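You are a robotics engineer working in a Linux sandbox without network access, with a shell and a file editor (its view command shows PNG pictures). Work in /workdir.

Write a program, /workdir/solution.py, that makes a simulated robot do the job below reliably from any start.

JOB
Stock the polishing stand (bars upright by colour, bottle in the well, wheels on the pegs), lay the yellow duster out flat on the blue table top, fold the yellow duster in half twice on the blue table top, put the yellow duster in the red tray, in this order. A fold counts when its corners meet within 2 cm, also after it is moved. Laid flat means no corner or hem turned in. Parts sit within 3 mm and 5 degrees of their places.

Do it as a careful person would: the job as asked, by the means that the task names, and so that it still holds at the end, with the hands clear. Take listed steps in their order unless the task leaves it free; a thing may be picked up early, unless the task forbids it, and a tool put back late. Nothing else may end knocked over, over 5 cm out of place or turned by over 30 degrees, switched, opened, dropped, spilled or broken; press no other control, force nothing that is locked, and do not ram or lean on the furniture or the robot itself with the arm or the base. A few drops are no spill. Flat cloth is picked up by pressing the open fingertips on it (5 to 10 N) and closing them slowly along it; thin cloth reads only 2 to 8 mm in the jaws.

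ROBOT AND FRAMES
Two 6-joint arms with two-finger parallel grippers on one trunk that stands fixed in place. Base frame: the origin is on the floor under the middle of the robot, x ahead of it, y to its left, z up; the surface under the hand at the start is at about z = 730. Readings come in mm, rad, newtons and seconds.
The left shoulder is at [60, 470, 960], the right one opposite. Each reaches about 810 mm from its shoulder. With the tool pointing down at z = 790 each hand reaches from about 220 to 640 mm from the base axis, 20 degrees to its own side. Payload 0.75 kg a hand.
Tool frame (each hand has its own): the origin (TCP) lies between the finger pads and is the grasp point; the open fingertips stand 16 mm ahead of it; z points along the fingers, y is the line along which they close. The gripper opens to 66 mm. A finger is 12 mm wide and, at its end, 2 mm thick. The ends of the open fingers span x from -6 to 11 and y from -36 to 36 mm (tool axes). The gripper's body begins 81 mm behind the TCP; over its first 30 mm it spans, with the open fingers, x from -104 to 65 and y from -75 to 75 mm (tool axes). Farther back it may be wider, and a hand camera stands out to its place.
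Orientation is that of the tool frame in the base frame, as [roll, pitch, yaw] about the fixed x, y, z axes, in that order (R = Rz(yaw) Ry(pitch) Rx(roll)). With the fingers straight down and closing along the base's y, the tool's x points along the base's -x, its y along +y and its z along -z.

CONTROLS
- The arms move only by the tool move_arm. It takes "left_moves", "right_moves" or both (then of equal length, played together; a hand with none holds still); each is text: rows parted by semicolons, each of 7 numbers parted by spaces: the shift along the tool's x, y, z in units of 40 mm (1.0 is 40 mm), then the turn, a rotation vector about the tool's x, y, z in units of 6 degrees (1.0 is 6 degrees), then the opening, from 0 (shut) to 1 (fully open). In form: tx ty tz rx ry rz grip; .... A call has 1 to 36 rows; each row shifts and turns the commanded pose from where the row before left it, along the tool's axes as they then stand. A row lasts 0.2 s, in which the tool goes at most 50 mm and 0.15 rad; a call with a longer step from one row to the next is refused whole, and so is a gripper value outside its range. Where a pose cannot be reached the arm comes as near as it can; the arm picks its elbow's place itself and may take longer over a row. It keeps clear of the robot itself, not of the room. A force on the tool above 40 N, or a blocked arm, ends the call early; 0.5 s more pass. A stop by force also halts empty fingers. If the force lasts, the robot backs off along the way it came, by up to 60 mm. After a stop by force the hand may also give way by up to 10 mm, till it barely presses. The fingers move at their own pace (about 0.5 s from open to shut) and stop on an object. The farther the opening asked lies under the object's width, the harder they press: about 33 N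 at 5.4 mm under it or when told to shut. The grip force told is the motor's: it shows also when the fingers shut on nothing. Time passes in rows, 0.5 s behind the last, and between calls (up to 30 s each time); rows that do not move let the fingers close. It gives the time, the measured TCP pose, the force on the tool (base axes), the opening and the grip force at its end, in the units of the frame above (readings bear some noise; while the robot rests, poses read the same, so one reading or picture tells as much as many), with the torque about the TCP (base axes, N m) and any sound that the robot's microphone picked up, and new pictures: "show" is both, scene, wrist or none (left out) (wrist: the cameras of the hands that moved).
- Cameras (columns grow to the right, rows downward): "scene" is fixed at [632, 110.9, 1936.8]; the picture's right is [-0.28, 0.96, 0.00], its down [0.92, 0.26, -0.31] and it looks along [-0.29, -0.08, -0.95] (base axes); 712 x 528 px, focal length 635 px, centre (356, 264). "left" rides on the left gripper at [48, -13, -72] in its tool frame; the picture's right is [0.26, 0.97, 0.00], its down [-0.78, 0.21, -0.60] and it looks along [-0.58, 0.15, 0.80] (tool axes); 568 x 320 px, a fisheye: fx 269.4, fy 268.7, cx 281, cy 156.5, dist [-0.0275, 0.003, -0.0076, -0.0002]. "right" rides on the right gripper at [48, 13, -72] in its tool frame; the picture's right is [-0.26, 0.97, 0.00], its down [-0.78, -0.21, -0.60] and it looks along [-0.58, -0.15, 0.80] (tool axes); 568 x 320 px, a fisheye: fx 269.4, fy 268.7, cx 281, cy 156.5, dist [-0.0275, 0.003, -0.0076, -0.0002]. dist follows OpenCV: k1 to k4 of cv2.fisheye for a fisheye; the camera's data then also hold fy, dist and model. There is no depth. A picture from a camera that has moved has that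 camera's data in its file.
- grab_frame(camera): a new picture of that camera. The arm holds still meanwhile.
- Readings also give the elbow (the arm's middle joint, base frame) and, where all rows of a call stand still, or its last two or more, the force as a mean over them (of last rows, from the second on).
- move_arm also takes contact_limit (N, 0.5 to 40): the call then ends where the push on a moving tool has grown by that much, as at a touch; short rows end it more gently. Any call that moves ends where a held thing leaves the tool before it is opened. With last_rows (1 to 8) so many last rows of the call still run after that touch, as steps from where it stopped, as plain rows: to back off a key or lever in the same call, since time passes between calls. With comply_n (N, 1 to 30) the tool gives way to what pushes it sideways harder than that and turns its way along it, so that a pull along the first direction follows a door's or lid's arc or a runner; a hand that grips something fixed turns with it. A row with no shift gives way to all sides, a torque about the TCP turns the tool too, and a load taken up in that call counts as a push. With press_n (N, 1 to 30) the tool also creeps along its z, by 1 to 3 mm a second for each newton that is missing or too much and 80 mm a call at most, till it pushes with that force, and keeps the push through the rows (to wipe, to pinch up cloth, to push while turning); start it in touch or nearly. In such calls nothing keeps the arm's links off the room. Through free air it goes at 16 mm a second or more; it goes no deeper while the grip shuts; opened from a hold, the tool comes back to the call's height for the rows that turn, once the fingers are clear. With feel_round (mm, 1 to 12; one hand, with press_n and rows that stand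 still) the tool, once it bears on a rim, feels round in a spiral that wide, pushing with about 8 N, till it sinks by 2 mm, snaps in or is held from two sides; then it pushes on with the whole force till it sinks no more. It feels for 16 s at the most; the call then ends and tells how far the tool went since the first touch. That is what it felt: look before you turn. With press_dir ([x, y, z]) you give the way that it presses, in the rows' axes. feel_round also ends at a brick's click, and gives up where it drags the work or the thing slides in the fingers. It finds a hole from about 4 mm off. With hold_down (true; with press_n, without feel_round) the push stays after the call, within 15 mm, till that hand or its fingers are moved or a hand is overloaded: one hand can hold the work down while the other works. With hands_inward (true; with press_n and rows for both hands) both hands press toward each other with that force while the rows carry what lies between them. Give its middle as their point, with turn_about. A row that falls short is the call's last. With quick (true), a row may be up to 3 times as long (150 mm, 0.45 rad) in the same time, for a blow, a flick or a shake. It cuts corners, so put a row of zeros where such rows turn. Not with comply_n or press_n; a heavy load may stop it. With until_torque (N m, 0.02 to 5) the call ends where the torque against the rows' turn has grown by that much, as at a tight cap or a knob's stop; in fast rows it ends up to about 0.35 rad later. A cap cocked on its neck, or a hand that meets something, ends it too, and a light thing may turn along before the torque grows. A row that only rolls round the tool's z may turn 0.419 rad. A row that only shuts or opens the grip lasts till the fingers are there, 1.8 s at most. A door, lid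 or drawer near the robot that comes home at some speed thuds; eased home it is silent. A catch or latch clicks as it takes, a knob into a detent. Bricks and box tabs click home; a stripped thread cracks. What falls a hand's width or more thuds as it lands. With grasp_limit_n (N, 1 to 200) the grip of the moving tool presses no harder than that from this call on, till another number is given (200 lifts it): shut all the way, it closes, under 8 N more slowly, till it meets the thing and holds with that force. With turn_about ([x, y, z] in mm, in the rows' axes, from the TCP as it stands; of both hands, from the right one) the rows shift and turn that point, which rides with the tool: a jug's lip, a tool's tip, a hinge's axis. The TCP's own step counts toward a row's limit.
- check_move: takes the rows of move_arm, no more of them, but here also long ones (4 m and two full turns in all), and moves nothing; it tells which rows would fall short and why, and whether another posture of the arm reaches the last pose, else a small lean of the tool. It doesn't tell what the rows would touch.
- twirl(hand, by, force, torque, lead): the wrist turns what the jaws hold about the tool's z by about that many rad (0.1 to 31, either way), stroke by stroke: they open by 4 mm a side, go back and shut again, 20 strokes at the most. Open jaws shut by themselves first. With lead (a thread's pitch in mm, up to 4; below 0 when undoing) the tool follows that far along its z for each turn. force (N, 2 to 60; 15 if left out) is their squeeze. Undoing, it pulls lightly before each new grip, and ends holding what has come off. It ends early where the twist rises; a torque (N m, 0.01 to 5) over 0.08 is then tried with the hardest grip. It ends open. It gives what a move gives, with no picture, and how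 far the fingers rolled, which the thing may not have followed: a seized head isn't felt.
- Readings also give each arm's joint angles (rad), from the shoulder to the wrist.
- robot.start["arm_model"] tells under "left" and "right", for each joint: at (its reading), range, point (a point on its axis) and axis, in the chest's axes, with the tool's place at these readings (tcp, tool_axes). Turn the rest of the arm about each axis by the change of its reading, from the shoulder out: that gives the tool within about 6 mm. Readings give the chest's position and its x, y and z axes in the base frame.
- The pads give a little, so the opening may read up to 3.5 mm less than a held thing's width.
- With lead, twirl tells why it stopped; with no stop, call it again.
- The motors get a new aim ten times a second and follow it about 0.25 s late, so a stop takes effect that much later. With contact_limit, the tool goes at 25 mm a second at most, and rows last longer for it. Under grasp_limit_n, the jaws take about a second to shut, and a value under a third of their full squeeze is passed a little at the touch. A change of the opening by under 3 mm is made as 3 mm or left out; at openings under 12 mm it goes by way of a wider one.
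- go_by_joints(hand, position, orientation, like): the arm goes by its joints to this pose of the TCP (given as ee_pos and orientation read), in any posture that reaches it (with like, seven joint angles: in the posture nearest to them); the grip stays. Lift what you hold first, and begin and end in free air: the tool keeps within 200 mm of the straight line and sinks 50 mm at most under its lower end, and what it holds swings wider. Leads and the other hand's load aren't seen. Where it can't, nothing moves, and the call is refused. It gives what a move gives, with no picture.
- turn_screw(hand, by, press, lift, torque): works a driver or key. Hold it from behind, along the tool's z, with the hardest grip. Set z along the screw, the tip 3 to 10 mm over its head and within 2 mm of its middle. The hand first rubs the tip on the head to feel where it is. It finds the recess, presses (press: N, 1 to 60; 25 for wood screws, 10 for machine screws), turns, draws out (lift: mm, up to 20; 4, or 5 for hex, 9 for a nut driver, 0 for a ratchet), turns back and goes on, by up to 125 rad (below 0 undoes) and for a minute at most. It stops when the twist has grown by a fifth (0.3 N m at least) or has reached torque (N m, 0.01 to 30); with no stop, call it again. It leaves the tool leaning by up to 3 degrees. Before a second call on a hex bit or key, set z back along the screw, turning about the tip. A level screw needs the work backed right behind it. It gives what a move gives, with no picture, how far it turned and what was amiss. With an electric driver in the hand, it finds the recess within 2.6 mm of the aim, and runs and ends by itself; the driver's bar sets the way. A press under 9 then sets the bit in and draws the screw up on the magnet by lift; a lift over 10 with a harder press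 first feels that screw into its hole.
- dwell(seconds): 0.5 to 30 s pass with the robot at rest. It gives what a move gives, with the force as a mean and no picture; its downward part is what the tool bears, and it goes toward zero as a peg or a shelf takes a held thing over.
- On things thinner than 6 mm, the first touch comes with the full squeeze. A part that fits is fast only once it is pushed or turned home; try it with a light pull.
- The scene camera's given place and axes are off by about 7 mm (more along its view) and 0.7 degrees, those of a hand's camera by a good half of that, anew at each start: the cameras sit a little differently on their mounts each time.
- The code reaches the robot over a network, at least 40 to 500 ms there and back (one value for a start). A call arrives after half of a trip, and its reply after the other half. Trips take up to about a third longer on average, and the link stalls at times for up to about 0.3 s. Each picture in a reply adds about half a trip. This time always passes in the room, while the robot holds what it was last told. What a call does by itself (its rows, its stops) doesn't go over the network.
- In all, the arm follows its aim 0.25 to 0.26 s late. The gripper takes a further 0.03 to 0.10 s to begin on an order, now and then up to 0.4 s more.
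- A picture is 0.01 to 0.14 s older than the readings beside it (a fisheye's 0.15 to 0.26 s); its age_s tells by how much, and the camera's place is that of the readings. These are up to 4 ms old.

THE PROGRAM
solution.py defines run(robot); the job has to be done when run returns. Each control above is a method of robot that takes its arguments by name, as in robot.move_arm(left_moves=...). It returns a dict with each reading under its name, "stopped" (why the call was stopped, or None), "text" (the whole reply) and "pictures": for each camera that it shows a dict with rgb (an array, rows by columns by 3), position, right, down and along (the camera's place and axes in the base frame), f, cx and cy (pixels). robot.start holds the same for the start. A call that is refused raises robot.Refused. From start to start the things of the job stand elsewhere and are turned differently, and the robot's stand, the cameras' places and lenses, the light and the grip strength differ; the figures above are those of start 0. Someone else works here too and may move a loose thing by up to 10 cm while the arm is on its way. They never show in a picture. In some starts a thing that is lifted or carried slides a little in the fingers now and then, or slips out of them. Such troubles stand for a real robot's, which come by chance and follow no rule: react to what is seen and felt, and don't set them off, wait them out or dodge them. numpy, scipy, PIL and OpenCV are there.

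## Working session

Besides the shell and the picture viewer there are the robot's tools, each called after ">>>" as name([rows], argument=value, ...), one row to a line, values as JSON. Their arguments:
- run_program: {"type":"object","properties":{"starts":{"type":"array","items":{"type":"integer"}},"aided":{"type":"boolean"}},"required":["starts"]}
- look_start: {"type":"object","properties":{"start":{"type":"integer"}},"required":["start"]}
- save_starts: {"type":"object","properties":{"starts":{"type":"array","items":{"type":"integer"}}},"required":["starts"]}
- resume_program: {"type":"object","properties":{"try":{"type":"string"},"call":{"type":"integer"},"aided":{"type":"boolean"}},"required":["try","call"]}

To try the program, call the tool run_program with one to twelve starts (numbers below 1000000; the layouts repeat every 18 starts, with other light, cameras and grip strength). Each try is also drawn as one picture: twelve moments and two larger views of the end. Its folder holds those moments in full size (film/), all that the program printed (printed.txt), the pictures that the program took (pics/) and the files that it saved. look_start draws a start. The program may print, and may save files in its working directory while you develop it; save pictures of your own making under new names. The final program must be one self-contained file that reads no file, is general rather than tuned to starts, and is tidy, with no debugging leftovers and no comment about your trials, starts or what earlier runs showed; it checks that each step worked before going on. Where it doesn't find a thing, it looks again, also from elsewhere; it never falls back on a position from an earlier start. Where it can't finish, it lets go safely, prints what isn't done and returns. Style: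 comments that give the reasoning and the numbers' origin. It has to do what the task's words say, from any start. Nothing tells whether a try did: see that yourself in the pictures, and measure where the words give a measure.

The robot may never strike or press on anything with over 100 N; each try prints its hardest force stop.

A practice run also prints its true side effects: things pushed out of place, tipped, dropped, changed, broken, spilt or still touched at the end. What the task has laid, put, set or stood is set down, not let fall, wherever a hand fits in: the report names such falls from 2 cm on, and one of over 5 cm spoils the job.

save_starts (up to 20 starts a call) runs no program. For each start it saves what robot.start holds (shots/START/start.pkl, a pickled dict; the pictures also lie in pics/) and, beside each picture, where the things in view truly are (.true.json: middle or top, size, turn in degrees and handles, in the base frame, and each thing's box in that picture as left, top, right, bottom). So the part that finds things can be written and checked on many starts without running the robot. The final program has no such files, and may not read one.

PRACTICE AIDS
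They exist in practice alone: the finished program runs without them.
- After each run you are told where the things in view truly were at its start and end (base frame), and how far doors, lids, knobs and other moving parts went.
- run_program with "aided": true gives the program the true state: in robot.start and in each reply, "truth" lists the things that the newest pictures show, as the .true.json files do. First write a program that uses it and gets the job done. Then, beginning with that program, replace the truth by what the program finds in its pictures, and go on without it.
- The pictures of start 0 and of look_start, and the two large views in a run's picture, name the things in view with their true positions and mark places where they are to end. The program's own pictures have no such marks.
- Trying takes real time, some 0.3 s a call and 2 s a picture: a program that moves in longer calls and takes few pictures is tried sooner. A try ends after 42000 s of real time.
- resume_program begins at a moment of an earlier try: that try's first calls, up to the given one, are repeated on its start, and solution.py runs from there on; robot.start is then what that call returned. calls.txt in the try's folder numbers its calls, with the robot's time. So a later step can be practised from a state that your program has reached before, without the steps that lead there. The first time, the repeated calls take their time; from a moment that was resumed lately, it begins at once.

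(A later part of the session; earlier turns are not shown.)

View /workdir/v/a.png

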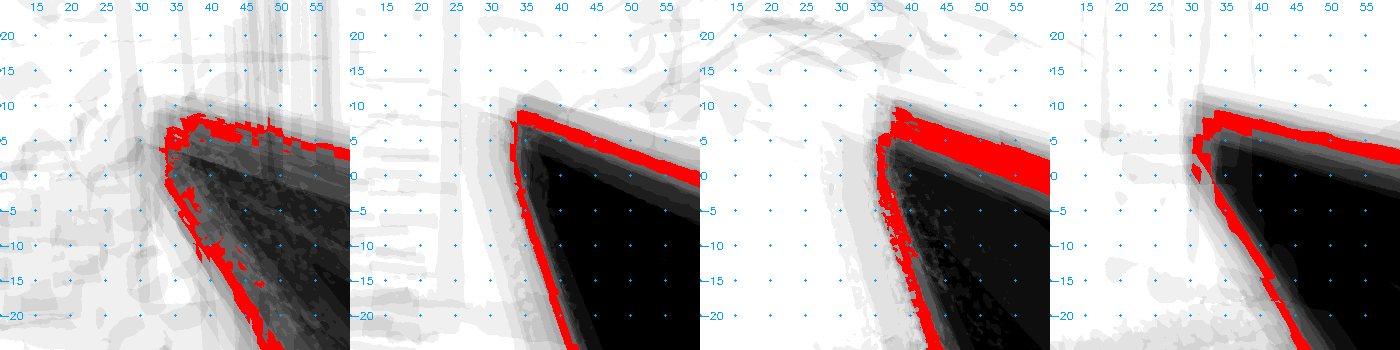

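```bash
cd /workdir
cat > build.py <<'E'
import sys,glob
parts=sorted(glob.glob('/workdir/src/*.py'))
txt='\n\n'.join(open(p).read().strip('\n')+'\n' for p in parts)
if len(sys.argv)>1:
    txt+='\n\n'+open('/workdir/dev/debug.py').read()+'\n\n'+open(sys.argv[1]).read()
open('/workdir/solution.py','w').write(txt)
open('/workdir/dev/lib.py','w').write('\n\n'.join(open(p).read() for p in parts))
E
cat > src/00_head.py <<'E'
"""Stock the polishing stand, spread the duster, fold it twice and put it in the tray.

Lengths are mm, angles rad, poses in the base frame unless a name says otherwise.
"""
import itertools

import cv2
import numpy as np
from scipy.ndimage import map_coordinates
from scipy.optimize import least_squares
from scipy.spatial.transform import Rotation

TABLE_Z = 730.0
TABLE_HALF = np.array([232.5, 490.0])
PLATFORM_X, PLATFORM_Z = 182.0, 836.0   # front edge and top of the slab that carries the arms
TIP = 16.0                              # the fingertips stand this far ahead of the TCP
FULL_OPEN = 66.0
UP = np.array([0.0, 0.0, 1.0])
DOWN = np.diag([-1.0, 1.0, -1.0])       # fingers down, closing along y, hand camera on the robot's side
DEG = np.pi / 180


class Failed(Exception):
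    """A step could not be done."""


def rot_z(angle):
    c, s = np.cos(angle), np.sin(angle)
    return np.array([[c, -s, 0.0], [s, c, 0.0], [0.0, 0.0, 1.0]])


def rot_y(angle):
    c, s = np.cos(angle), np.sin(angle)
    return np.array([[c, 0.0, s], [0.0, 1.0, 0.0], [-s, 0.0, c]])


def rot(vector):
    return cv2.Rodrigues(np.asarray(vector, float))[0]


def rotvec(matrix):
    return Rotation.from_matrix(matrix).as_rotvec()


def wrap(angle, period=2 * np.pi):
    return (angle + period / 2) % period - period / 2


def unit(vector):
    return vector / (np.linalg.norm(vector, axis=-1, keepdims=True) + 1e-12)


def norm(vector):
    return np.linalg.norm(vector, axis=-1)


def at(xy, height):
    """The point that lies `height` over the table at xy."""
    return np.array([xy[0], xy[1], TABLE_Z + height])


def hand_turn(yaw, lean=0.0):
    """Tool axes with the jaws level: `lean` swings the fingers from straight down toward heading `yaw`."""
    return rot_z(yaw) @ rot_y(-lean) @ DOWN


class Pose:
    """A rigid placement; `a * b` chains two, `a(points)` carries points into the outer frame."""

    def __init__(self, p=(0.0, 0.0, 0.0), R=np.eye(3)):
        self.p, self.R = np.array(p, float), np.array(R, float)

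    def __mul__(self, other):
        return Pose(self(other.p), self.R @ other.R)

    def __call__(self, points):
        return np.asarray(points, float) @ self.R.T + self.p

    def inv(self):
        return Pose(-self.R.T @ self.p, self.R.T)

    def moved(self, shift, turn=(0.0, 0.0, 0.0)):
        """Shifted, and turned about its own origin, along the outer axes."""
        return Pose(self.p + shift, rot(turn) @ self.R)

    def raised(self, height):
        return Pose(self.p + height * UP, self.R)

    def toward(self, other, part):
        return self.moved(part * (other.p - self.p), part * rotvec(other.R @ self.R.T))

    @property
    def yaw(self):
        return np.arctan2(self.R[1, 0], self.R[0, 0])


def on_table(x, y, yaw=0.0):
    return Pose((x, y, TABLE_Z), rot_z(yaw))
E
cat > src/10_arm.py <<'E'
# ---------------------------------------------------------------- arms

# Friction leaves each joint this far behind its aim, against the way it last moved
# (half the gap between step responses in the two directions; rad, shoulder to wrist).
PLAY = np.array([3.5, 16.0, 5.0, 1.0, 3.0, 1.5]) * 1e-3
ROW_MM, ROW_RAD = 48.0, 0.145           # just under what a row may do


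class Arm:
    """One arm. Its joint angles are taken in the right arm's sense and always with the elbow up."""

    def __init__(self, name, start):
        self.name = name
        model = start["arm_model"][name]
        points, chest = np.array(model["point"]), np.array([0.0, 0.0, start["chest position"][2]])
        upper = points[3] - points[1]
        self.shoulder = points[1] + chest
        self.upper, self.fore = norm(upper), norm(points[5] - points[3])
        self.hand = norm(np.array(model["tcp"]) - points[5])
        self.crook = np.arctan2(norm(upper[:2]), upper[2]) - model["at"][1]
        ranges = np.delete(np.array(model["range"]), 2, axis=0)
        # Stay off the joints' ends, off the stretched elbow and off the straight wrist.
        self.low = np.maximum(ranges[:, 0] + 0.08, [-9, -9, self.crook + 0.3, -2.0, 0.2, -9])
        self.high = np.minimum(ranges[:, 1] - 0.06, [9, 9, 2.75, 2.0, 9, 9])
        self.offset = np.zeros(6)       # true joint angles less their readings, found by calibration
        self.side = np.zeros(6)         # the way each joint last moved, -1 to 1
        self.slack = np.zeros(3)        # how far the aim lies inside what the hand presses on
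        self.aim_R = DOWN.copy()        # rows are given in the commanded axes; they start straight down
        self.opening = FULL_OPEN
        self.read(start)

    def read(self, reply):
        turn = Rotation.from_euler("xyz", reply[self.name + "_orientation"]).as_matrix()
        self.read_pose = Pose(reply[self.name + "_ee_pos"], turn)
        self.read_q = self.solve(self.read_pose)
        self.width = reply[self.name + "_width"]
        self.force = np.array(reply[self.name + "_contact_force"])

    @property
    def q(self):
        return self.read_q + self.offset

    @property
    def pose(self):
        return self.forward(self.q)

    def joints_at(self, q):
        """Elbow and wrist."""
        heading = rot_z(q[0])
        elbow = self.shoulder + heading @ rot_y(q[1] + self.crook)[:, 2] * self.upper
        return elbow, elbow + heading @ rot_y(q[1] + q[2])[:, 2] * self.fore

    def forward(self, q):
        R = rot_z(q[0]) @ rot_y(q[1] + q[2]) @ rot_z(q[3]) @ rot_y(q[4]) @ rot_z(q[5])
        return Pose(self.joints_at(q)[1] + self.hand * R[:, 2], R)

    def solve(self, pose):
        """Joint angles for a tool pose; beyond its reach the arm comes out stretched."""
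        w = pose.p - self.hand * pose.R[:, 2] - self.shoulder
        cos_bend = (w @ w - self.upper ** 2 - self.fore ** 2) / (2 * self.upper * self.fore)
        bend = np.arccos(np.clip(cos_bend, -1, 1))
        slope = np.arctan2(np.hypot(w[0], w[1]), w[2])
        slope -= np.arctan2(self.fore * np.sin(bend), self.upper + self.fore * np.cos(bend))
        heading = np.arctan2(w[1], w[0])
        M = (rot_z(heading) @ rot_y(slope + bend)).T @ pose.R
        return np.array([heading, slope - self.crook, bend + self.crook, np.arctan2(M[1, 2], M[0, 2]),
                         np.arccos(np.clip(M[2, 2], -1, 1)), np.arctan2(M[2, 1], -M[2, 0])])

    def room(self, pose):
        """How far the joint nearest to its limit stays off it; below zero the pose is out of reach."""
        q = self.solve(pose)
        return min((q - self.low).min(), (self.high - q).min())

    def aims(self, path):
        """Poses to command so that the true hand runs through `path`, friction allowed for."""
        last, side = self.q, self.side.copy()
        poses, sides = [self.forward(self.read_q + PLAY * side).moved(self.slack)], [side]
        for pose in path:
            q = self.solve(pose)
            side = np.clip(side + (q - last) / 1e-3, -1, 1)     # a step of 2 mrad counts as a reversal
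            poses.append(self.forward(q - self.offset + PLAY * side))
            sides.append(side)
            last = q
        return poses, sides

    def swing(self, goal, speed=34.0):
        """A path through free air: the TCP on a straight line, the wrist unwinding as its joints must."""
        here, q0, q1 = self.pose, self.q, self.solve(goal)

        def along(part):
            by_joints = self.forward(q0 + part * (q1 - q0))
            return Pose(here.p + part * (goal.p - here.p), by_joints.R)

        steps = [along(part) for part in np.linspace(0, 1, 9)]
        if min(self.room(pose) for pose in steps[1:-1]) < min(0.0, self.room(here)):
            def along(part):
                return self.forward(q0 + part * (q1 - q0))
            steps = [along(part) for part in np.linspace(0, 1, 9)]
        return [along(part) for part in eased(rows_needed(steps, speed))]


def rows_needed(poses, speed):
    pairs = list(zip(poses, poses[1:]))
    return max(sum(norm(b.p - a.p) for a, b in pairs) / speed,
               sum(norm(rotvec(b.R @ a.R.T)) for a, b in pairs) / 0.11)


def eased(rows):
    """Fractions of a way that takes `rows` rows at full speed, with a soft start and stop."""
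    count = int(np.ceil(rows + (1.5 if rows > 1 else 0.5)))
    index = np.arange(count) + 0.5
    pace = np.minimum(1.0, np.minimum(index, count - index) / 1.5)
    return np.cumsum(pace) / pace.sum()


def line(start, goal, speed=30.0):
    """A straight path, `speed` mm a row at the most."""
    return [start.toward(goal, part) for part in eased(rows_needed([start, goal], speed))]


def through(poses, speed=30.0):
    return [pose for a, b in zip(poses, poses[1:]) for pose in line(a, b, speed)]


class Mover:
    """Plays paths of true tool poses on the robot."""

    def __init__(self, robot):
        self.robot = robot
        self.left, self.right = Arm("left", robot.start), Arm("right", robot.start)
        self.arms = (self.left, self.right)

    def other(self, arm):
        return self.left if arm is self.right else self.right

    def play(self, paths, openings=None, pressing=False, **options):
        """Run {arm: poses}. `openings` gives an arm one width, or one for each pose.

        With `pressing` the path ends against something. Returns why the robot stopped, or None.
        """
        count = max(len(path) for path in paths.values())
        tracks = {}
        for arm, path in paths.items():
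            widths = list(np.atleast_1d((openings or {}).get(arm, arm.opening)))
            widths += widths[-1:] * (count - len(widths))
            tracks[arm] = (*arm.aims(list(path) + [path[-1]] * (count - len(path))), widths)
        rows = {arm: [] for arm in paths}
        for i in range(count):
            pieces = max(max(norm(aims[i + 1].p - aims[i].p) / ROW_MM,
                             norm(rotvec(aims[i + 1].R @ aims[i].R.T)) / ROW_RAD)
                         for aims, _, _ in tracks.values())
            pieces = int(pieces) + 1
            for arm, (aims, sides, widths) in tracks.items():
                step = ((aims[i + 1].p - aims[i].p) / pieces, rotvec(aims[i + 1].R @ aims[i].R.T) / pieces)
                rows[arm] += [(*step, widths[i], sides[i + 1])] * pieces
        stopped = None
        for first in range(0, len(next(iter(rows.values()))), 36):
            stopped = self.send({arm: rows[arm][first:first + 36] for arm in paths}, options)
            if stopped:
                break
        for arm, path in paths.items():
            short = path[-1].p[2] - arm.pose.p[2]
            arm.slack = min(0.0, short) * UP if pressing and not stopped else np.zeros(3)
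        return stopped

    def send(self, rows, options):
        texts, turns = {}, {}
        for arm, steps in rows.items():
            R, lines, turns[arm] = arm.aim_R, [], []
            for shift, turn, width, _ in steps:
                numbers = [*(R.T @ shift / 40), *(R.T @ turn / (6 * DEG)), np.clip(width / FULL_OPEN, 0, 1)]
                lines.append(" ".join("%.5f" % number for number in numbers))
                R = rot(turn) @ R
                turns[arm].append(R)
            texts[arm.name + "_moves"] = ";".join(lines)
        reply = self.robot.move_arm(**texts, **options)
        for arm in self.arms:
            arm.read(reply)
        for arm, steps in rows.items():
            done = -1
            if reply["stopped"]:
                words = reply["stopped"].replace(":", " ").replace(",", " ").split()
                numbers = [int(b) for a, b in zip(words, words[1:]) if a == "row" and b.isdigit()]
                done = min(numbers[0], len(steps)) - 1 if numbers else -1
            arm.aim_R, arm.opening, arm.side = turns[arm][done], steps[done][2], steps[done][3]
            if norm(rotvec(arm.aim_R @ arm.read_pose.R.T)) > 5 * DEG:
                arm.aim_R = arm.read_pose.R     # the robot has taken its aim back to where it stands
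        return reply["stopped"]

    def go(self, arm, *goals, speed=30.0, opening=None, **options):
        """Straight lines through the goals."""
        openings = None if opening is None else {arm: opening}
        return self.play({arm: through([arm.pose, *goals], speed)}, openings, **options)

    def settle(self, goals, within=1.2, tries=3):
        """Correct what friction has left between the hands and their goals."""
        for _ in range(tries):
            off = {arm: [goal] for arm, goal in goals.items()
                   if norm((arm.pose.p - goal.p) * [1, 1, 0.5]) > within}
            if not off:
                return
            self.play(off)
E
cat > src/20_vision.py <<'E'
# ---------------------------------------------------------------- cameras and edge fitting

class Lens:
    """Maps between a camera's own frame and its pixels (pinhole, or OpenCV's fisheye)."""

    def __init__(self, picture):
        self.focal = np.array([picture["f"], picture.get("fy", picture["f"])])
        self.centre = np.array([picture["cx"], picture["cy"]], float)
        self.dist = picture.get("dist")

    def stretch(self, angle):
        return np.polyval([*self.dist[::-1], 1.0], angle * angle)

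    def pixels(self, X):
        if self.dist is None:
            return X[..., :2] / X[..., 2:] * self.focal + self.centre
        radius = np.hypot(X[..., 0], X[..., 1]) + 1e-9
        angle = np.minimum(np.arctan2(radius, X[..., 2]), 1.4)      # the model turns back beyond 80 degrees
        return X[..., :2] * (angle * self.stretch(angle) / radius)[..., None] * self.focal + self.centre

    def rays(self, pixels):
        m = (np.asarray(pixels, float) - self.centre) / self.focal
        if self.dist is None:
            return unit(np.concatenate([m, np.ones_like(m[..., :1])], -1))
        radius = norm(m) + 1e-9
        angle = radius
        for _ in range(6):
            angle = radius / self.stretch(angle)
        return np.concatenate([m * (np.sin(angle) / radius)[..., None], np.cos(angle)[..., None]], -1)


def given_pose(picture):
    axes = np.array([picture["right"], picture["down"], picture["along"]], float).T
    return Pose(picture["position"], Rotation.from_matrix(axes).as_matrix())


class View:
    """A picture with its camera's pose; `clear` marks the pixels that nothing of the robot covers."""

    def __init__(self, picture, pose):
        self.rgb = np.asarray(picture["rgb"], np.float32)
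        self.lens, self.pose = Lens(picture), pose
        self.clear = np.ones(self.rgb.shape[:2], bool)
        self.blurred = {}

    def project(self, points, pose=None):
        pose = pose or self.pose
        return self.lens.pixels((np.asarray(points, float) - pose.p) @ pose.R)

    def lift(self, pixels, height):
        """The points `height` over the table that show at these pixels."""
        rays = self.lens.rays(pixels) @ self.pose.R.T
        return self.pose.p + rays * (TABLE_Z + height - self.pose.p[2]) / np.minimum(rays[..., 2:], -1e-3)

    def colours(self, pixels, blur=0.6):
        if blur not in self.blurred:
            self.blurred[blur] = cv2.GaussianBlur(self.rgb, (0, 0), blur)
        where = [pixels[..., 1], pixels[..., 0]]
        return np.stack([map_coordinates(self.blurred[blur][..., k], where, order=1, mode="nearest")
                         for k in range(3)], -1)

    def shows(self, pixels, border=3):
        rows, columns = self.clear.shape
        x, y = np.rint(pixels[..., 0]).astype(int), np.rint(pixels[..., 1]).astype(int)
        inside = (x >= border) & (x < columns - border) & (y >= border) & (y < rows - border)
        return inside & self.clear[y.clip(0, rows - 1), x.clip(0, columns - 1)]

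    def silhouette(self, points):
        """Mask of the convex body that the points span."""
        mask = np.zeros(self.clear.shape, np.uint8)
        pixels = np.clip(self.project(points), -2000, 2000)
        cv2.fillConvexPoly(mask, cv2.convexHull(np.rint(pixels * 8).astype(np.int32)), 1, shift=3)
        return mask > 0

    def cover(self, points, margin=2):
        self.clear = self.clear & ~grown(self.silhouette(points), margin)


def grown(mask, pixels):
    """A mask widened by so many pixels, or narrowed if the number is negative."""
    disc = cv2.getStructuringElement(cv2.MORPH_ELLIPSE, (2 * abs(pixels) + 1,) * 2)
    return (cv2.dilate if pixels > 0 else cv2.erode)(mask.astype(np.uint8), disc) > 0


def blobs(mask, least):
    """Connected pieces of a mask with at least so many pixels, largest first."""
    count, labels, stats, _ = cv2.connectedComponentsWithStats(mask.astype(np.uint8))
    order = sorted(range(1, count), key=lambda k: -stats[k, cv2.CC_STAT_AREA])
    return [labels == k for k in order if stats[k, cv2.CC_STAT_AREA] >= least]


def mask_pixels(mask):
    return np.argwhere(mask)[:, ::-1].astype(float)


# An edge model is an array with one row per sample: point, direction across the edge, direction
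# along it, and the mix of R, G, B that rises across it (all zero: any change of colour will do).
RED, GREEN, BLUE, BLUISH, ANY = (1, 0, 0), (0, 1, 0), (0, 0, 1), (-1.5, 0, 1.5), (0, 0, 0)


def edge_line(a, b, across, mix, step=4.0):
    a, b = np.array(a, float), np.array(b, float)
    count = max(2, int(norm(b - a) / step))
    parts = (np.arange(count) + 1.0) / (count + 1)
    return np.c_[a + parts[:, None] * (b - a), np.tile([*across, *unit(b - a), *mix], (count, 1))]


def edge_box(x0, x1, y0, y1, z, mix, inward, step=4.0):
    """A level rectangle whose colour rises inward (1) or outward (-1)."""
    corners = np.array([(x0, y0, z), (x1, y0, z), (x1, y1, z), (x0, y1, z)], float)
    return np.vstack([edge_line(a, b, inward * np.cross(UP, unit(b - a)), mix, step)
                      for a, b in zip(corners, np.roll(corners, -1, 0))])


def ring(radius, z, count=32):
    angles = np.arange(count) * 2 * np.pi / count
    return np.c_[radius * np.cos(angles), radius * np.sin(angles), np.full(count, float(z))]


def edge_ring(centre, radius, mix, inward, count=32):
    out = ring(1.0, 0.0, count)
    return np.c_[centre + radius * out, -inward * out, np.cross(UP, out), np.tile(mix, (count, 1))]


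def edge_pixels(view, seen_from, edges):
    """Pixels and unit normals of the edges for a camera at `seen_from` in the edges' own frame."""
    pixels = view.project(edges[:, :3], seen_from)
    along = unit(view.project(edges[:, :3] + 0.1 * edges[:, 6:9], seen_from) - pixels)
    normals = np.c_[-along[:, 1], along[:, 0]]
    across = view.project(edges[:, :3] + 0.1 * edges[:, 3:6], seen_from) - pixels
    return pixels, normals * np.where(np.sum(normals * across, 1) < 0, -1, 1)[:, None]


class Matches:
    """For each edge sample, the nearest strong edge of the right kind within `reach` pixels."""

    def __init__(self, view, seen_from, edges, reach):
        pixels, normals = edge_pixels(view, seen_from, edges)
        shown = view.shows(pixels)
        edges, pixels, normals = edges[shown], pixels[shown], normals[shown]
        offsets = np.arange(-reach - 1, reach + 1.1, 0.5)
        colours = view.colours(pixels[:, None] + offsets[:, None] * normals[:, None], max(0.6, reach / 6))
        change, offsets = colours[:, 2:] - colours[:, :-2], offsets[1:-1]
        mixes = edges[:, None, 9:12]
        rise = np.where(mixes.any(-1), np.sum(change * mixes, -1), norm(change) / 1.5)
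        peaks = (rise[:, 1:-1] >= rise[:, :-2]) & (rise[:, 1:-1] >= rise[:, 2:])
        best = np.argmax(peaks * rise[:, 1:-1] * np.exp(-0.5 * (offsets[1:-1] / reach) ** 2), 1) + 1
        before, top, after = (rise[np.arange(len(rise)), best + k] for k in (-1, 0, 1))
        found = (top >= before) & (top >= after) & (top > 6 / max(1.0, reach / 5))   # 6 levels a pixel beat the grain
        shift = offsets[best] + 0.25 * (before - after) / np.minimum(before - 2 * top + after, -1e-6)
        self.view, self.sought = view, len(edges)
        self.points, self.normals = edges[found, :3], normals[found]
        self.pixels = (pixels + shift[:, None] * normals)[found]

    def misses(self, seen_from):
        return np.sum((self.view.project(self.points, seen_from) - self.pixels) * self.normals, 1)

    def hits(self, seen_from, within=0.9):
        return int(np.sum(np.abs(self.misses(seen_from)) < within))


def softened(misses, scale):
    """Residuals whose squares follow Cauchy's loss, so that wrong matches count little."""
    return scale * np.sign(misses) * np.sqrt(np.log1p((misses / scale) ** 2))


def fit_edges(view, edges, seen_from, spread, reaches=(8, 5, 3, 2)):
    """Fit numbers x, each about as large as `spread` says, until the edges lie on the picture's.

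    seen_from(x) is the camera's pose in the edges' frame; `edges` may be a function of that pose.
    Returns x, the count of samples that agree and the count that were in view.
    """
    spread = np.asarray(spread, float)
    x, matches = np.zeros(len(spread)), None
    for reach in reaches:
        matches = Matches(view, seen_from(x), edges(seen_from(x)) if callable(edges) else edges, reach)
        x = least_squares(lambda v: np.r_[softened(matches.misses(seen_from(v)), reach / 4), v / spread],
                          x, x_scale=spread, max_nfev=10).x
    return x, matches.hits(seen_from(x)), matches.sought


def edge_score(view, seen_from, edges, blur=2.0):
    """How well signed edges agree with the picture: a broad measure for coarse searches."""
    pixels, normals = edge_pixels(view, seen_from, edges)
    change = view.colours(pixels + 1.5 * blur * normals, blur) - view.colours(pixels - 1.5 * blur * normals, blur)
    return float(np.sum(np.tanh(np.sum(change * edges[:, 9:12], 1) / 40) * view.shows(pixels)))
E
cat > src/30_world.py <<'E'
# ---------------------------------------------------------------- the fixed things and calibration

# The stand in its own frame (middle of the plate, on the table), measured in close pictures of it.
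PLATE_HALF, PLATE_TOP, RACK_TOP, PEG_TOP = (62.0, 130.0), 6.0, 24.5, 36.0
RACK = (11.3, 62.3, -70.5, 130.4)
POCKETS = [(36.7, 28.0 + 60.1 * k) for k in (-1, 0, 1)]
TAG_X, TAG_HALF = (13.7, 21.4), 17.0
WELL, WELL_RADIUS = (35.0, -100.0), 23.0
PEGS = [(-25.0, 85.2 * k) for k in (1, 0, -1)]


def stand_edges():
    (x, y), z = PLATE_HALF, PLATE_TOP
    edges = [edge_line((-x, -y, z), (-x, y, z), (1, 0, 0), RED),
             edge_line((-x, -y, z), (10, -y, z), (0, 1, 0), RED),
             edge_line((-x, y, z), (5, y, z), (0, -1, 0), RED),
             edge_box(*RACK, RACK_TOP, RED, 1),
             edge_ring((*WELL, RACK_TOP - 0.6), WELL_RADIUS, RED, 1),
             edge_ring((WELL[0] - 0.2, WELL[1], RACK_TOP - 0.6), 16.8, RED, -1)]
    for px, py in POCKETS:
        edges.append(edge_box(*TAG_X, py - TAG_HALF, py + TAG_HALF, RACK_TOP, (0.5, 0.2, 0.3), -1, 2.5))
        # The far wall's chamfer is bright, so that edge shows 1.6 mm short of the opening's.
        edges.append(edge_box(px - 12.6, px + 10.7, py - 19.0, py + 19.0, RACK_TOP, GREEN, -1))
    return np.vstack(edges)


def table_edges():
    """The near edge and both ends of the blue top; the far edge lies in the wall's shade."""
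    x, y = TABLE_HALF - 0.7             # the rim is a little rounded
    return np.vstack([edge_line((-x, -y, 0), (-x, y, 0), (1, 0, 0), BLUISH, 10),
                      edge_line((-x, -y, 0), (x, -y, 0), (0, 1, 0), BLUE, 10),
                      edge_line((-x, y, 0), (x, y, 0), (0, -1, 0), BLUE, 10)])


def fingertip_edges(width):
    """The outline of both fingertips as the hand camera sees it, in the tool frame."""
    edges = []
    for side in (-1, 1):
        near, far = np.array([8.2, side * width / 2, TIP]), np.array([-1.4, side * width / 2, TIP])
        edges += [edge_line(near, far, (0, -side, 0), BLUE, 0.8),
                  edge_line(near + (0, side * 0.5, 0), near + (FINGER_A, side * FINGER_B, -14), (0, 0, 1), BLUE, 1.2),
                  edge_line(far, far + (FINGER_C, 0, -14), (0, -side, 0), BLUE, 1.2)]
    return np.vstack(edges)


FINGER_A, FINGER_B, FINGER_C = 2.8, 6.0, -2.8
STAND_EDGES, TABLE_EDGES = stand_edges(), table_edges()


def finger_bodies(width):
    """Corner points of two convex bodies that hold the fingers, in the tool frame."""
    return [np.array([(x, side * (width / 2 + y), z) for z, xs, ys in
                      ((TIP, (-2, 9), (0, 2)), (-35, (-13, 21), (0, 30)), (-62, (-22, 27), (0, 48)))
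                      for x in xs for y in ys]) for side in (-1, 1)]


def box_points(x0, x1, y0, y1, z0, z1):
    return np.array(list(itertools.product((x0, x1), (y0, y1), (z0, z1))), float)


def arm_bodies(arm):
    """Corner points of convex bodies that hold an arm, in the base frame."""
    elbow, wrist = arm.joints_at(arm.q)
    cube, pose = box_points(-55, 55, -55, 55, -55, 55), arm.pose
    return [np.vstack([cube + arm.shoulder, cube + elbow]), np.vstack([cube + elbow, cube + wrist]),
            pose(box_points(-115, 70, -80, 80, -200, -60)), *(pose(body) for body in finger_bodies(arm.width))]


class World(Mover):
    """The robot with what its cameras have learnt about its own errors and the fixed things.

    The joints' readings are off by a constant angle each, and every camera sits a little off its
    given place. All of these are fitted together to the edges of the stand and of the table.
    """

    # How far each unknown may be expected to be off: a little over what the robot's description gives.
    SPREAD = {"scene": [6.0] * 3 + [0.7 * DEG] * 3, "stand": [50.0, 50.0, 0.2], "table": [50.0, 50.0, 0.2]}
    for hand in ("left", "right"):
        SPREAD[hand] = [0.7 * DEG] * 3 + [3 * DEG] * 3
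        SPREAD[hand + " mount"] = [3.0] * 3 + [0.3 * DEG] * 3

    def __init__(self, robot):
        super().__init__(robot)
        self.errors = {name: np.zeros(len(spread)) for name, spread in self.SPREAD.items()}
        pictures = robot.start["pictures"]
        self.given = {"scene": given_pose(pictures["scene"])}
        for arm in self.arms:
            self.given[arm.name] = arm.read_pose.inv() * given_pose(pictures[arm.name])
        self.sightings = []

    def mount(self, arm, errors=None):
        """The hand camera in the tool frame."""
        error = (errors or self.errors)[arm.name + " mount"]
        return self.given[arm.name].moved(error[:3], error[3:])

    def camera_pose(self, arm, read_q, errors):
        if arm is None:
            return self.given["scene"].moved(errors["scene"][:3], errors["scene"][3:])
        return arm.forward(read_q + errors[arm.name]) * self.mount(arm, errors)

    def thing_pose(self, name, errors=None):
        return on_table(*(self.given[name] + (errors or self.errors)[name]))

    @property
    def stand(self):
        return self.thing_pose("stand")

    @property
    def table(self):
        return self.thing_pose("table")

    def look(self, arm=None):
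        """A new picture from an arm's camera, or from the scene camera."""
        name = arm.name if arm else "scene"
        picture = self.robot.grab_frame(camera=name)["pictures"][name]
        read_q = arm.read_q if arm else None
        view = View(picture, self.camera_pose(arm, read_q, self.errors))
        view.arm, view.read_q = arm, read_q
        if arm:
            rows, columns = np.indices(view.clear.shape)
            view.clear = np.hypot(columns - view.lens.centre[0], rows - view.lens.centre[1]) < 265   # the lens's rim
            view.in_lens = view.clear
            for body in finger_bodies(arm.width):
                view.cover(arm.pose(body), 3)
        else:
            for body in arm_bodies(self.left) + arm_bodies(self.right):
                view.cover(body, 0)
            view.cover(box_points(-240, PLATFORM_X, -590, 590, PLATFORM_Z - 60, PLATFORM_Z), 0)
        return view

    def seen_from(self, view, thing, errors=None):
        """The camera's pose in a thing's frame."""
        errors = errors or self.errors
        if thing == "fingers":
            return self.mount(view.arm, errors)
        return self.thing_pose(thing, errors).inv() * self.camera_pose(view.arm, view.read_q, errors)

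    def adjust(self, scale=0.6):
        """Fit all errors to all sightings."""
        names = list(self.SPREAD)
        spread = np.concatenate([self.SPREAD[name] for name in names])
        cuts = np.cumsum([len(self.SPREAD[name]) for name in names])[:-1]

        def residuals(x):
            errors = dict(zip(names, np.split(x, cuts)))
            # Neighbouring samples share their errors, so each counts for less than its own 0.3 px.
            return np.concatenate([x / spread] + [
                softened(matches.misses(self.seen_from(matches.view, thing, errors)), scale) * 0.7
                for thing, matches in self.sightings])

        x = least_squares(residuals, np.concatenate([self.errors[name] for name in names]),
                          x_scale=spread, max_nfev=12).x
        self.errors = dict(zip(names, np.split(x, cuts)))
        for arm in self.arms:
            arm.offset = self.errors[arm.name]

    def sight_stand(self, view, search):
        """Match the stand's edges, from a camera whose direction may be `search` off. True if found."""
        guess = self.seen_from(view, "stand")
        steps = np.arange(-search, search + 1e-6, 0.8 * DEG) if search else [0.0]
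        rolls = (-3 * DEG, 0.0, 3 * DEG) if search else [0.0]
        trials = [guess * Pose(R=rot(turn)) for turn in itertools.product(steps, steps, rolls)]
        trials.sort(key=lambda pose: -edge_score(view, pose, STAND_EDGES[::2]))
        fits = []
        for trial in trials[:4]:
            x, hits, sought = fit_edges(view, STAND_EDGES, lambda x: trial.moved(x[:3], x[3:]),
                                        [10.0] * 3 + [0.05] * 3, (6, 4, 3, 2))
            fits.append((hits, sought, trial.moved(x[:3], x[3:])))
        hits, sought, pose = max(fits, key=lambda fit: fit[0])
        note("stand seen", view.arm.name, hits, sought)
        if hits < max(50, 0.5 * sought):
            return False
        self.sightings.append(("stand", Matches(view, pose, STAND_EDGES, 2)))
        return True

    def sight_fingers(self, view):
        """Match the fingertips' outline, which ties the camera's mount to the jaws. True if found."""
        bare = View.__new__(View)
        bare.__dict__.update(view.__dict__, clear=view.in_lens)
        edges, guess = fingertip_edges(view.arm.width), self.given[view.arm.name]
        trials = [guess.moved((x, y, 0)) for x in range(-7, 8) for y in range(-7, 8)]
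        trial = max(trials, key=lambda pose: edge_score(bare, pose, edges))
        x, hits, sought = fit_edges(bare, edges, trial.moved, [3.0] * 3, (4, 3, 2))
        note("fingers seen", view.arm.name, hits, sought, trial.moved(x).p - guess.p)
        if hits < 0.6 * sought:
            return False
        self.sightings.append(("fingers", Matches(bare, trial.moved(x), edges, 2)))
        return True


def note(*words):
    pass
E
cd dev; cat > t1.py <<'E'
from lib import *
import pickle
np.set_printoptions(suppress=True,precision=2,linewidth=200)
st,log=pickle.load(open('../runs/004_start0/log.pkl','rb'))
a=Arm('right',st);l=Arm('left',st);print(a.upper,a.fore,a.hand,a.crook,l.upper,l.fore,l.hand,l.crook,a.shoulder,a.q,l.q,st['left_joint angles'])
for r in log[:3]:
    a.read(r);print(a.q-np.delete(r['right_joint angles'],2),a.pose.p-r['right_ee_pos'])
# finger edges with start 0's mount
c=a.read_pose.inv()*given_pose(log[2]['pictures']['right']);c.p+=[-3.6,.2,0];L=Lens(st['pictures']['right'])
def hit(u,n,d):
    r=c.R@L.rays(np.array(u)/1.3);return c.p+r*(d-c.p@n)/(r@n)
for u,s in(((222,400),-1),((245,265),-1),((540,255),1),((510,195),1)): print('inner',hit(u,np.array([0,1.,0]),s*33))
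for u in((248,155),(180,203),(110,252),(475,100),(580,121),(680,142)): print('outer',[hit(u,np.array([1,0,k]),8.2+16*k) for k in(0,.1,.2)])
E
python3 ../build.py; python3 t1.py
```

```text
305.8602622113569 300.0995834718869 199.72503598697884 0.19574041453136448 305.9005067011168 300.0201659888882 199.82314680737068 0.19595595475813488 [  60.  -470.   959.9] [1.05 0.26 1.16 0.   1.73 1.05] [-0.74  0.27  1.49  0.    1.4  -0.74] [0.744, 0.272, 0.0, 1.484, 0.0, 1.401, 0.74]
[ 0.  0.  0. -0. -0.  0.] [0. 0. 0.]
[ 0.  0. -0. -0. -0.  0.] [-0.  0.  0.]
[-0. -0.  0.  0. -0. -0.] [-0.  0.  0.]
inner [-12.65 -33.   -48.96]
inner [ -7.98 -33.   -13.63]
inner [ -4.13  33.   -31.07]
inner [ -3.68  33.   -12.52]
outer [array([  8.2 , -32.83,  15.67]), array([  8.24, -32.78,  15.57]), array([  8.33, -32.67,  15.37])]
outer [array([  8.2 , -49.93,  -2.28]), array([ 10.45, -46.1 ,  -6.55]), array([ 14.08, -39.94, -13.42])]
outer [array([  8.2 , -70.64, -18.09]), array([ 12.19, -61.62, -23.93]), array([ 17.84, -48.86, -32.2 ])]
outer [array([ 8.2 , 33.79, 15.79]), array([ 8.23, 33.77, 15.72]), array([ 8.28, 33.74, 15.59])]
outer [array([ 8.2 , 54.12, -6.49]), array([ 10.94,  51.03, -11.36]), array([ 15.18,  46.24, -18.91])]
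outer [array([  8.2 ,  74.63, -22.75]), array([ 12.67,  67.09, -28.74]), array([ 18.78,  56.8 , -36.91])]
```

```bash
cd /workdir; python3 - <<'E'
s=open('src/30_world.py').read()
s=s.replace("near + (FINGER_A, side * FINGER_B, -14)","near + (1.4, side * 9.0, -14)").replace("(FINGER_C, 0, -14)","(-2.1, 0, -14)").replace("FINGER_A, FINGER_B, FINGER_C = 2.8, 6.0, -2.8\n","")
s=s.replace("((TIP, (-2, 9), (0, 2)), (-35, (-13, 21), (0, 30)), (-62, (-22, 27), (0, 48)))","((TIP, (-2, 9), (0, 2)), (-35, (-11, 16), (0, 36)), (-62, (-16, 24), (0, 46)))")
open('src/30_world.py','w').write(s)
E
python3 build.py; cd dev; cat > t2.py <<'E'
from lib import *
import pickle,json,sys
sys.path.insert(0,'..')
import collections
np.set_printoptions(suppress=True,precision=2,linewidth=200)
pl=np.full((800,1400,3),255,np.uint8)
for col,cam in enumerate(('scene','right')):
  D=collections.defaultdict(list)
  for i in range(18):
    st=pickle.load(open(f'../shots/{i}/start.pkl','rb'));T=json.load(open(f'../shots/{i}/pics/000_{cam}.true.json'))['things']
    rgb=st['pictures'][cam]['rgb'].astype(np.float32);L=np.log(cv2.GaussianBlur(rgb,(0,0),.7)+4);uv=np.dstack([L[...,0]-L[...,1],L[...,2]-L[...,1]])
    m=(uv[...,1]-uv[...,0]>.3)&(L[...,2]>np.log(70));t=np.median(uv[m],0);print(cam,i,t,np.exp(np.median(L[m],0)).round(),end=' | ' if i%3<2 else '\n')
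    mk=np.zeros(m.shape,bool)
    for x in T:
        if 'box' in x and x['name'].split()[-1] in('bar','wheel','bottle','duster','tray'):
            a,b,c,d=x['box'];mk[max(b,0):d,max(a,0):c]=1
    for sel,cnt in((mk,1500),(m,400)):
        P=np.argwhere(sel&(L.max(2)>np.log(35)));P=P[np.random.permutation(len(P))[:cnt*3]]
        for y,x in P:
            q=uv[y,x]-t;cv2.circle(pl,(col*700+int(230+q[0]*200),int(200-q[1]*250)),1,rgb[y,x][::-1].tolist(),-1)
  for a in np.arange(-1,2.3,.5):cv2.putText(pl,'%.1f'%a,(col*700+int(230+a*200)-10,790),0,.4,(0,0,0));cv2.line(pl,(col*700+int(230+a*200),0),(col*700+int(230+a*200),780),(200,200,200))
  for a in np.arange(-2,.8,.5):cv2.putText(pl,'%.1f'%a,(col*700,int(200-a*250)),0,.4,(0,0,0));cv2.line(pl,(col*700+30,int(200-a*250)),(col*700+690,int(200-a*250)),(200,200,200))
cv2.imwrite('../v/a.png',pl)
E
python3 t2.py
```

```text
scene 0 [-0.19  0.18] [ 92. 111. 134.] | scene 1 [-0.19  0.16] [67. 81. 96.] | scene 2 [-0.16  0.16] [100. 118. 140.]
scene 3 [-0.18  0.16] [ 73.  88. 103.] | scene 4 [-0.18  0.18] [ 84. 101. 121.] | scene 5 [-0.2   0.16] [68. 82. 97.]
scene 6 [-0.2  0.2] [ 70.  85. 105.] | scene 7 [-0.21  0.17] [ 74.  92. 109.] | scene 8 [-0.21  0.19] [ 94. 115. 139.]
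scene 9 [-0.17  0.17] [ 80.  96. 114.] | scene 10 [-0.18  0.18] [ 71.  85. 102.] | scene 11 [-0.25  0.33] [ 87. 105. 140.]
scene 12 [-0.2   0.18] [64. 79. 95.] | scene 13 [-0.17  0.16] [ 96. 114. 134.] | scene 14 [-0.17  0.16] [ 77.  92. 108.]
scene 15 [-0.18  0.16] [65. 78. 92.] | scene 16 [-0.19  0.18] [ 76.  93. 110.] | scene 17 [-0.16  0.17] [ 82.  97. 117.]
right 0 [-0.15  0.17] [144. 168. 198.] | right 1 [-0.17  0.14] [105. 125. 144.] | right 2 [-0.17  0.15] [149. 178. 207.]
right 3 [-0.17  0.15] [140. 168. 194.] | right 4 [-0.21  0.15] [153. 189. 221.] | right 5 [-0.17  0.15] [120. 143. 166.]
right 6 [-0.17  0.15] [116. 139. 162.] | right 7 [-0.16  0.15] [ 96. 118. 136.] | right 8 [-0.19  0.14] [114. 139. 160.]
right 9 [-0.16  0.16] [123. 145. 171.] | right 10 [-0.16  0.16] [111. 131. 154.] | right 11 [-0.18  0.14] [151. 182. 211.]
right 12 [-0.15  0.16] [116. 135. 159.] | right 13 [-0.19  0.19] [132. 158. 192.] | right 14 [-0.25  0.28] [115. 139. 165.]
right 15 [-0.15  0.17] [111. 130. 154.] | right 16 [-0.22  0.18] [ 93. 117. 141.] | right 17 [-0.17  0.15] [132. 157. 183.]
```

View /workdir/v/a.png

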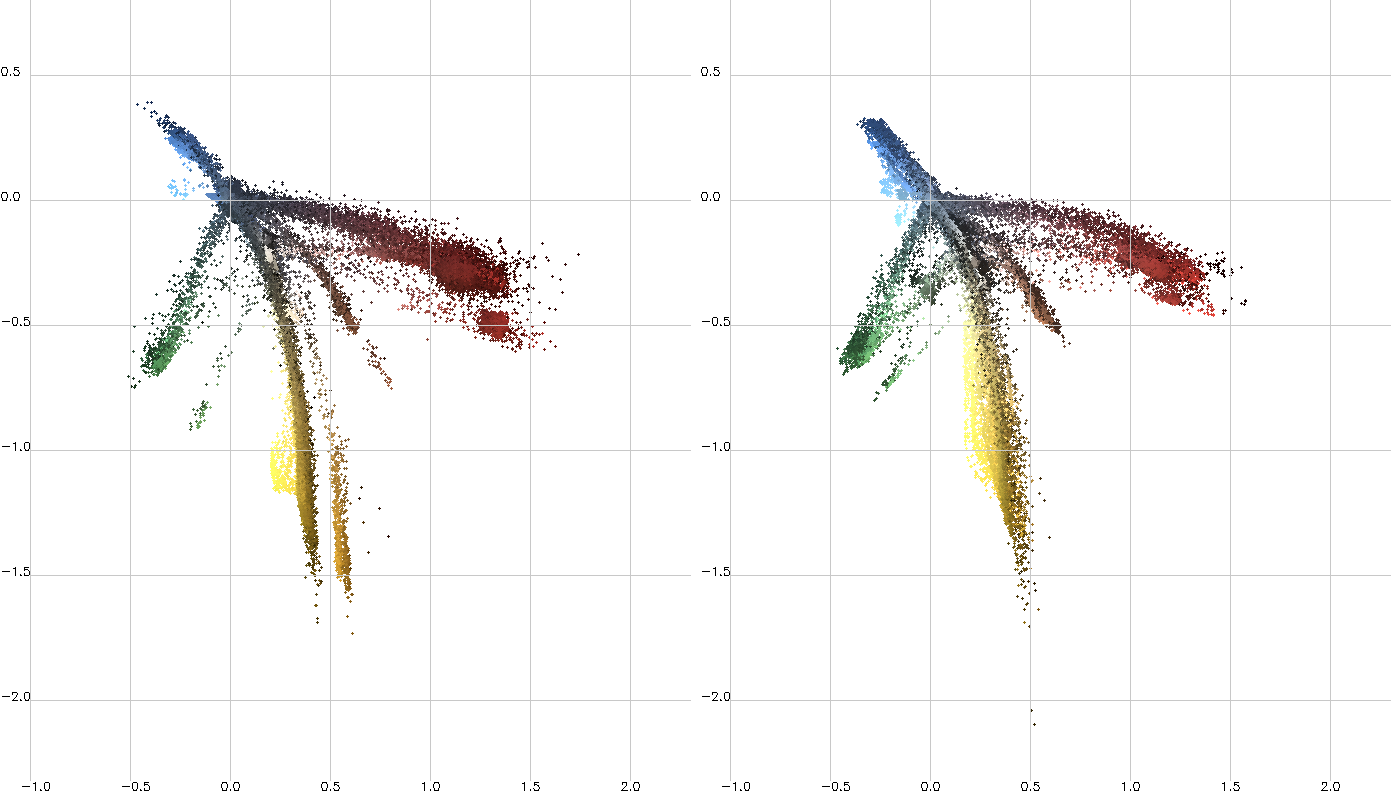

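```bash
cd /workdir; python3 - <<'E'
s=open('src/20_vision.py').read()
s=s.replace('''        self.blurred = {}
''','''        self.blurred = {}
        smooth = cv2.GaussianBlur(self.rgb, (0, 0), 0.7)
        logs = np.log(smooth + 4)
        self.light = smooth.mean(2)
        self.chroma = np.dstack([logs[..., 0] - logs[..., 1], logs[..., 2] - logs[..., 1]])
''')
s=s.replace('''def grown(mask''','''    def table_chroma(self, region):
        """The blue top is the commonest bluish thing in a region of the table: take that colour."""
        chroma = self.chroma[region & self.clear]
        bluish = chroma[:, 1] - chroma[:, 0]
        low, high = np.percentile(bluish, (60, 92))
        return np.median(chroma[(bluish >= low) & (bluish <= high)], 0)

    def painted(self, colour):
        """Mask of one colour. Its limits lie between the clusters of log(R/G) and log(B/G), taken
        against the blue top's own, which cancels the light's and the camera's cast."""
        u, v = (self.chroma - self.reference).transpose(2, 0, 1)
        if colour == "blue":
            mask = (v - u > 0.24) & (u < -0.1)
        elif colour == "green":
            mask = (u < -0.15) & (v < -0.3)
        elif colour == "brown":
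            mask = (u > 0.42) & (u < 0.8) & (v < -0.55 * u) & (v > -1.25 * u)
        elif colour == "red":
            mask = (u > 0.65) & (v > -0.55 * u)
        elif colour == "yellow":
            mask = (v < -0.55) & (u > 0.1) & (v < -1.5 * u)
        else:
            mask = (np.hypot(u - 0.19, v + 0.22) < 0.16)        # grey or white
        return mask & (self.light > 22) & self.clear


def grown(mask''').replace('''margin)


    def table_chroma''','''margin)

    def table_chroma''')
open('src/20_vision.py','w').write(s)
s=open('src/30_world.py').read()
s=s.replace('''        self.sightings = []
''','''        self.sightings, self.references = [], {}
''')
s=s.replace('''PLATFORM_Z - 60, PLATFORM_Z), 0)
        return view
''','''PLATFORM_Z - 60, PLATFORM_Z), 0)
        if name not in self.references:
            spots = view.lift(mask_pixels(np.ones_like(view.clear)), 0).reshape(*view.clear.shape, 3)
            self.references[name] = view.table_chroma(self.over_table(spots, -10))
        view.reference = self.references[name]
        return view

    def over_table(self, points, margin=0.0):
        """Which points lie over the blue top, widened by `margin`; till that is found, right ahead."""
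        if "table" not in self.given:
            return (np.abs(points[..., :2] - (450, 100)) < (200, 400)).all(-1)
        return (np.abs(self.table.inv()(points)[..., :2]) < TABLE_HALF + margin).all(-1)
''')
s=s.replace('''

def note(*words):''','''
    def sight_table(self, view, reach):
        matches = Matches(view, self.seen_from(view, "table"), TABLE_EDGES, reach)
        self.sightings.append(("table", matches))

    def park(self, *arms):
        """Beside the shoulders the hands hide nothing of the table from above."""
        paths = {}
        for arm in arms or self.arms:
            outward = np.sign(arm.shoulder[1])
            goal = Pose(arm.shoulder + (215, outward * 170, 10), hand_turn(outward * 20 * DEG))
            if norm(arm.pose.p - goal.p) > 40:
                paths[arm] = arm.swing(goal)
        if paths:
            self.play(paths)

    def find_table_and_stand(self, view):
        """First places of both in the scene camera's picture. True if they are found."""
        def best_of(edges, trials, blur):
            return max(trials, key=lambda t: edge_score(view, on_table(*t).inv() * view.pose, edges, blur))

        blue = blobs((norm(view.chroma - view.reference) < 0.09) & view.clear, 5000)
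        if not blue:
            return False
        spots = view.lift(mask_pixels(grown(blue[0], -2)), 0)[:, :2]
        middle = np.percentile(spots, (1, 99), axis=0).mean(0)
        trials = itertools.product(middle[0] + np.arange(-60, 61, 10), middle[1] + np.arange(-100, 101, 10),
                                   np.arange(-8, 9, 2) * DEG)
        self.given["table"] = np.array(best_of(TABLE_EDGES[::2], trials, 3.0))

        spots = view.lift(mask_pixels(np.ones_like(view.clear)), 0).reshape(*view.clear.shape, 3)
        grey = blobs(grown(grown(view.painted("grey") & self.over_table(spots, -15), -2), 2), 1500)
        if not grey:
            return False
        middle = np.median(view.lift(mask_pixels(grey[0]), 12), 0)
        trials = itertools.product(middle[0] + np.arange(-18, 19, 6), middle[1] + np.arange(-18, 19, 6),
                                   np.arange(-180, 180, 4) * DEG)
        self.given["stand"] = np.array(best_of(STAND_EDGES[::3], trials, 2.0))
        for reach in (6, 4, 2, 2):
            self.sightings = [("stand", Matches(view, self.seen_from(view, "stand"), STAND_EDGES, reach))]
            self.sight_table(view, 2 * reach)
            self.adjust(reach / 4)
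        matches = self.sightings[0][1]
        note("scene stand", matches.hits(self.seen_from(view, "stand")), matches.sought, self.stand.p, self.table.p)
        return matches.hits(self.seen_from(view, "stand")) > 0.45 * matches.sought

    def viewpoint(self, arm, target, yaw, lean, lowest=150.0):
        """The nearest pose in reach whose camera has `target` in the free part of its picture."""
        R = hand_turn(yaw, lean)
        sight = R @ unit(np.array([-0.4, -0.08 * np.sign(self.given[arm.name].p[1]), 0.92]))
        for distance in range(150, 560, 20):
            pose = Pose(target - distance * sight - R @ self.given[arm.name].p, R)
            if (pose.p[2] > TABLE_Z + lowest and arm.room(pose) > 0.03 and pose.p[0] > PLATFORM_X + 60
                    and pose.p[0] < self.table.p[0] + TABLE_HALF[0] - 150):
                return pose
        return None

    def calibrate(self):
        self.park()
        if not any(self.find_table_and_stand(self.look()) for _ in range(3)):
            raise Failed("the stand and the table were not found")
        # Views of the stand that differ in heading and lean separate the joints' errors;
        # views along the table's edges carry the fit into the rest of the left arm's work space.
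        plans = {self.right: [(0, 0), (50, 10), (-45, 0), (80, 25), (10, -20), (25, 30)],
                 self.left: [(-55, 20), (-85, 30), (-30, 35), (-110, 20), (-65, 40)]}
        for arm, turns in plans.items():
            views, seen, tips = [], 0, 0
            for yaw, lean in turns:
                pose = self.viewpoint(arm, self.stand.p, yaw * DEG, lean * DEG)
                if pose is None or seen == 4:
                    continue
                self.play({arm: arm.swing(pose)})
                views.append(self.look(arm))
                tips += tips < 2 and self.sight_fingers(views[-1])
                if self.sight_stand(views[-1], 2.4 * DEG if seen else 8.8 * DEG):
                    seen += 1
                    self.adjust()
            if not seen:
                raise Failed("the %s hand's camera did not find the stand" % arm.name)
            for spot, yaw in (((-170, -50), -130), ((-150, 330), 70)) if arm is self.left else (((-170, -250), 120),):
                pose = self.viewpoint(arm, self.table((*spot, 0)), yaw * DEG, 0.0)
                if pose is not None:
                    self.play({arm: arm.swing(pose)})
                    views.append(self.look(arm))
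                    tips += tips < 3 and self.sight_fingers(views[-1])
            self.park(arm)
            earlier = list(self.sightings)
            for reach in (8, 4, 2):
                self.sightings = list(earlier)
                for view in views:
                    self.sight_table(view, reach)
                self.adjust(max(0.6, reach / 4))


def note(*words):''')
open('src/30_world.py','w').write(s)
E
cat > dev/debug.py <<'E'
import pickle, time, traceback
np.set_printoptions(suppress=True, precision=1, linewidth=220)
_OUT = open('out.txt', 'w')
_STATE = {'n': 0, 't': 0, 'log': [], 'w0': time.time()}
def note(*words):
    print('[%d %.0fs %.0fw]' % (_STATE['n'], _STATE['t'], time.time() - _STATE['w0']), *[('%.2f' % w if isinstance(w, float) else w) for w in words], file=_OUT, flush=True)
class Spy:
    def __init__(s, robot): s.r = robot; s.start = robot.start; s.Refused = robot.Refused; s.truth = robot.start.get('truth')
    def __getattr__(s, name):
        def call(**k):
            r = getattr(s.r, name)(**k); _STATE['n'] += 1; _STATE['t'] = r.get('time', _STATE['t'])
            if r.get('truth'): s.truth = r['truth']
            s.last = r
            if r.get('stopped'): note('STOP', r['stopped'][:110])
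            ex = [l for l in r['text'].split('\n') if not l.startswith(('time', 'left_', 'right_', 'chest', 'left joints', 'right joints', 'taken', 'stopped'))]
            if ex: note('TEXT', ' / '.join(ex)[:200])
            return r
        return call
_look = World.look
def _spy_look(self, arm=None):
    v = _look(self, arm)
    d = dict(rgb=v.rgb.astype(np.uint8), lens=v.lens.__dict__, p=v.pose.p, R=v.pose.R, clear=np.packbits(v.clear), ref=v.reference, name=arm.name if arm else 'scene',
             truth=getattr(self.robot, 'truth', None), hands={a.name: (a.pose.p, a.pose.R, a.width) for a in self.arms}, given={k: self.given[k] + self.errors[k] for k in ('stand', 'table') if k in self.given})
    pickle.dump(d, open('v%03d.pkl' % _STATE['n'], 'wb'))
    v.number = _STATE['n']
    return v
World.look = _spy_look
def save_world(w, f='world.pkl'):
    pickle.dump(dict(errors=w.errors, given={k: (v.p, v.R) if isinstance(v, Pose) else v for k, v in w.given.items()}, refs=w.references), open(f, 'wb'))
E
cat > dev/main_cal.py <<'E'
def run(robot):
    w = World(Spy(robot))
    w.calibrate()
    save_world(w)
    for k, v in w.errors.items(): note(k, np.r_[v[:3], np.degrees(v[3:])] if 'mount' in k or k == 'scene' else np.degrees(v) if len(v) == 6 else v)
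    note('stand', w.stand.p, w.stand.yaw / DEG, 'table', w.table.p, w.table.yaw / DEG, [t['top'] for t in w.robot.start['truth'] if t['name'] == 'blue table top'])
    note([(t[:2], m.hits(w.seen_from(m.view, t)), m.sought) for t, m in w.sightings])
    for arm, spots in ((w.right, [(-200, -30), (-190, -140)]), (w.left, [(-170, 100), (-140, 150)])):
        for s in spots:
            g = Pose(w.table((*s, 140)), hand_turn(np.arctan2(*(w.table((*s, 0)) - arm.shoulder)[1::-1]), 15 * DEG))
            w.play({arm: arm.swing(g)}); e = [arm.pose.p - g.p]
            for i in range(3): w.play({arm: [g]}); e.append(arm.pose.p - g.p)
            g = g.raised(-25); w.go(arm, g, speed=10); e.append(arm.pose.p - g.p)
            g = g.raised(-10); w.go(arm, g, speed=10); e.append(arm.pose.p - g.p)
            g = g.raised(35); w.go(arm, g, speed=10); e.append(arm.pose.p - g.p)
            note(arm.name, *e)
        v = w.look(arm); w.park(arm)
E
python3 build.py dev/main_cal.py
```

```text
(no output)
```

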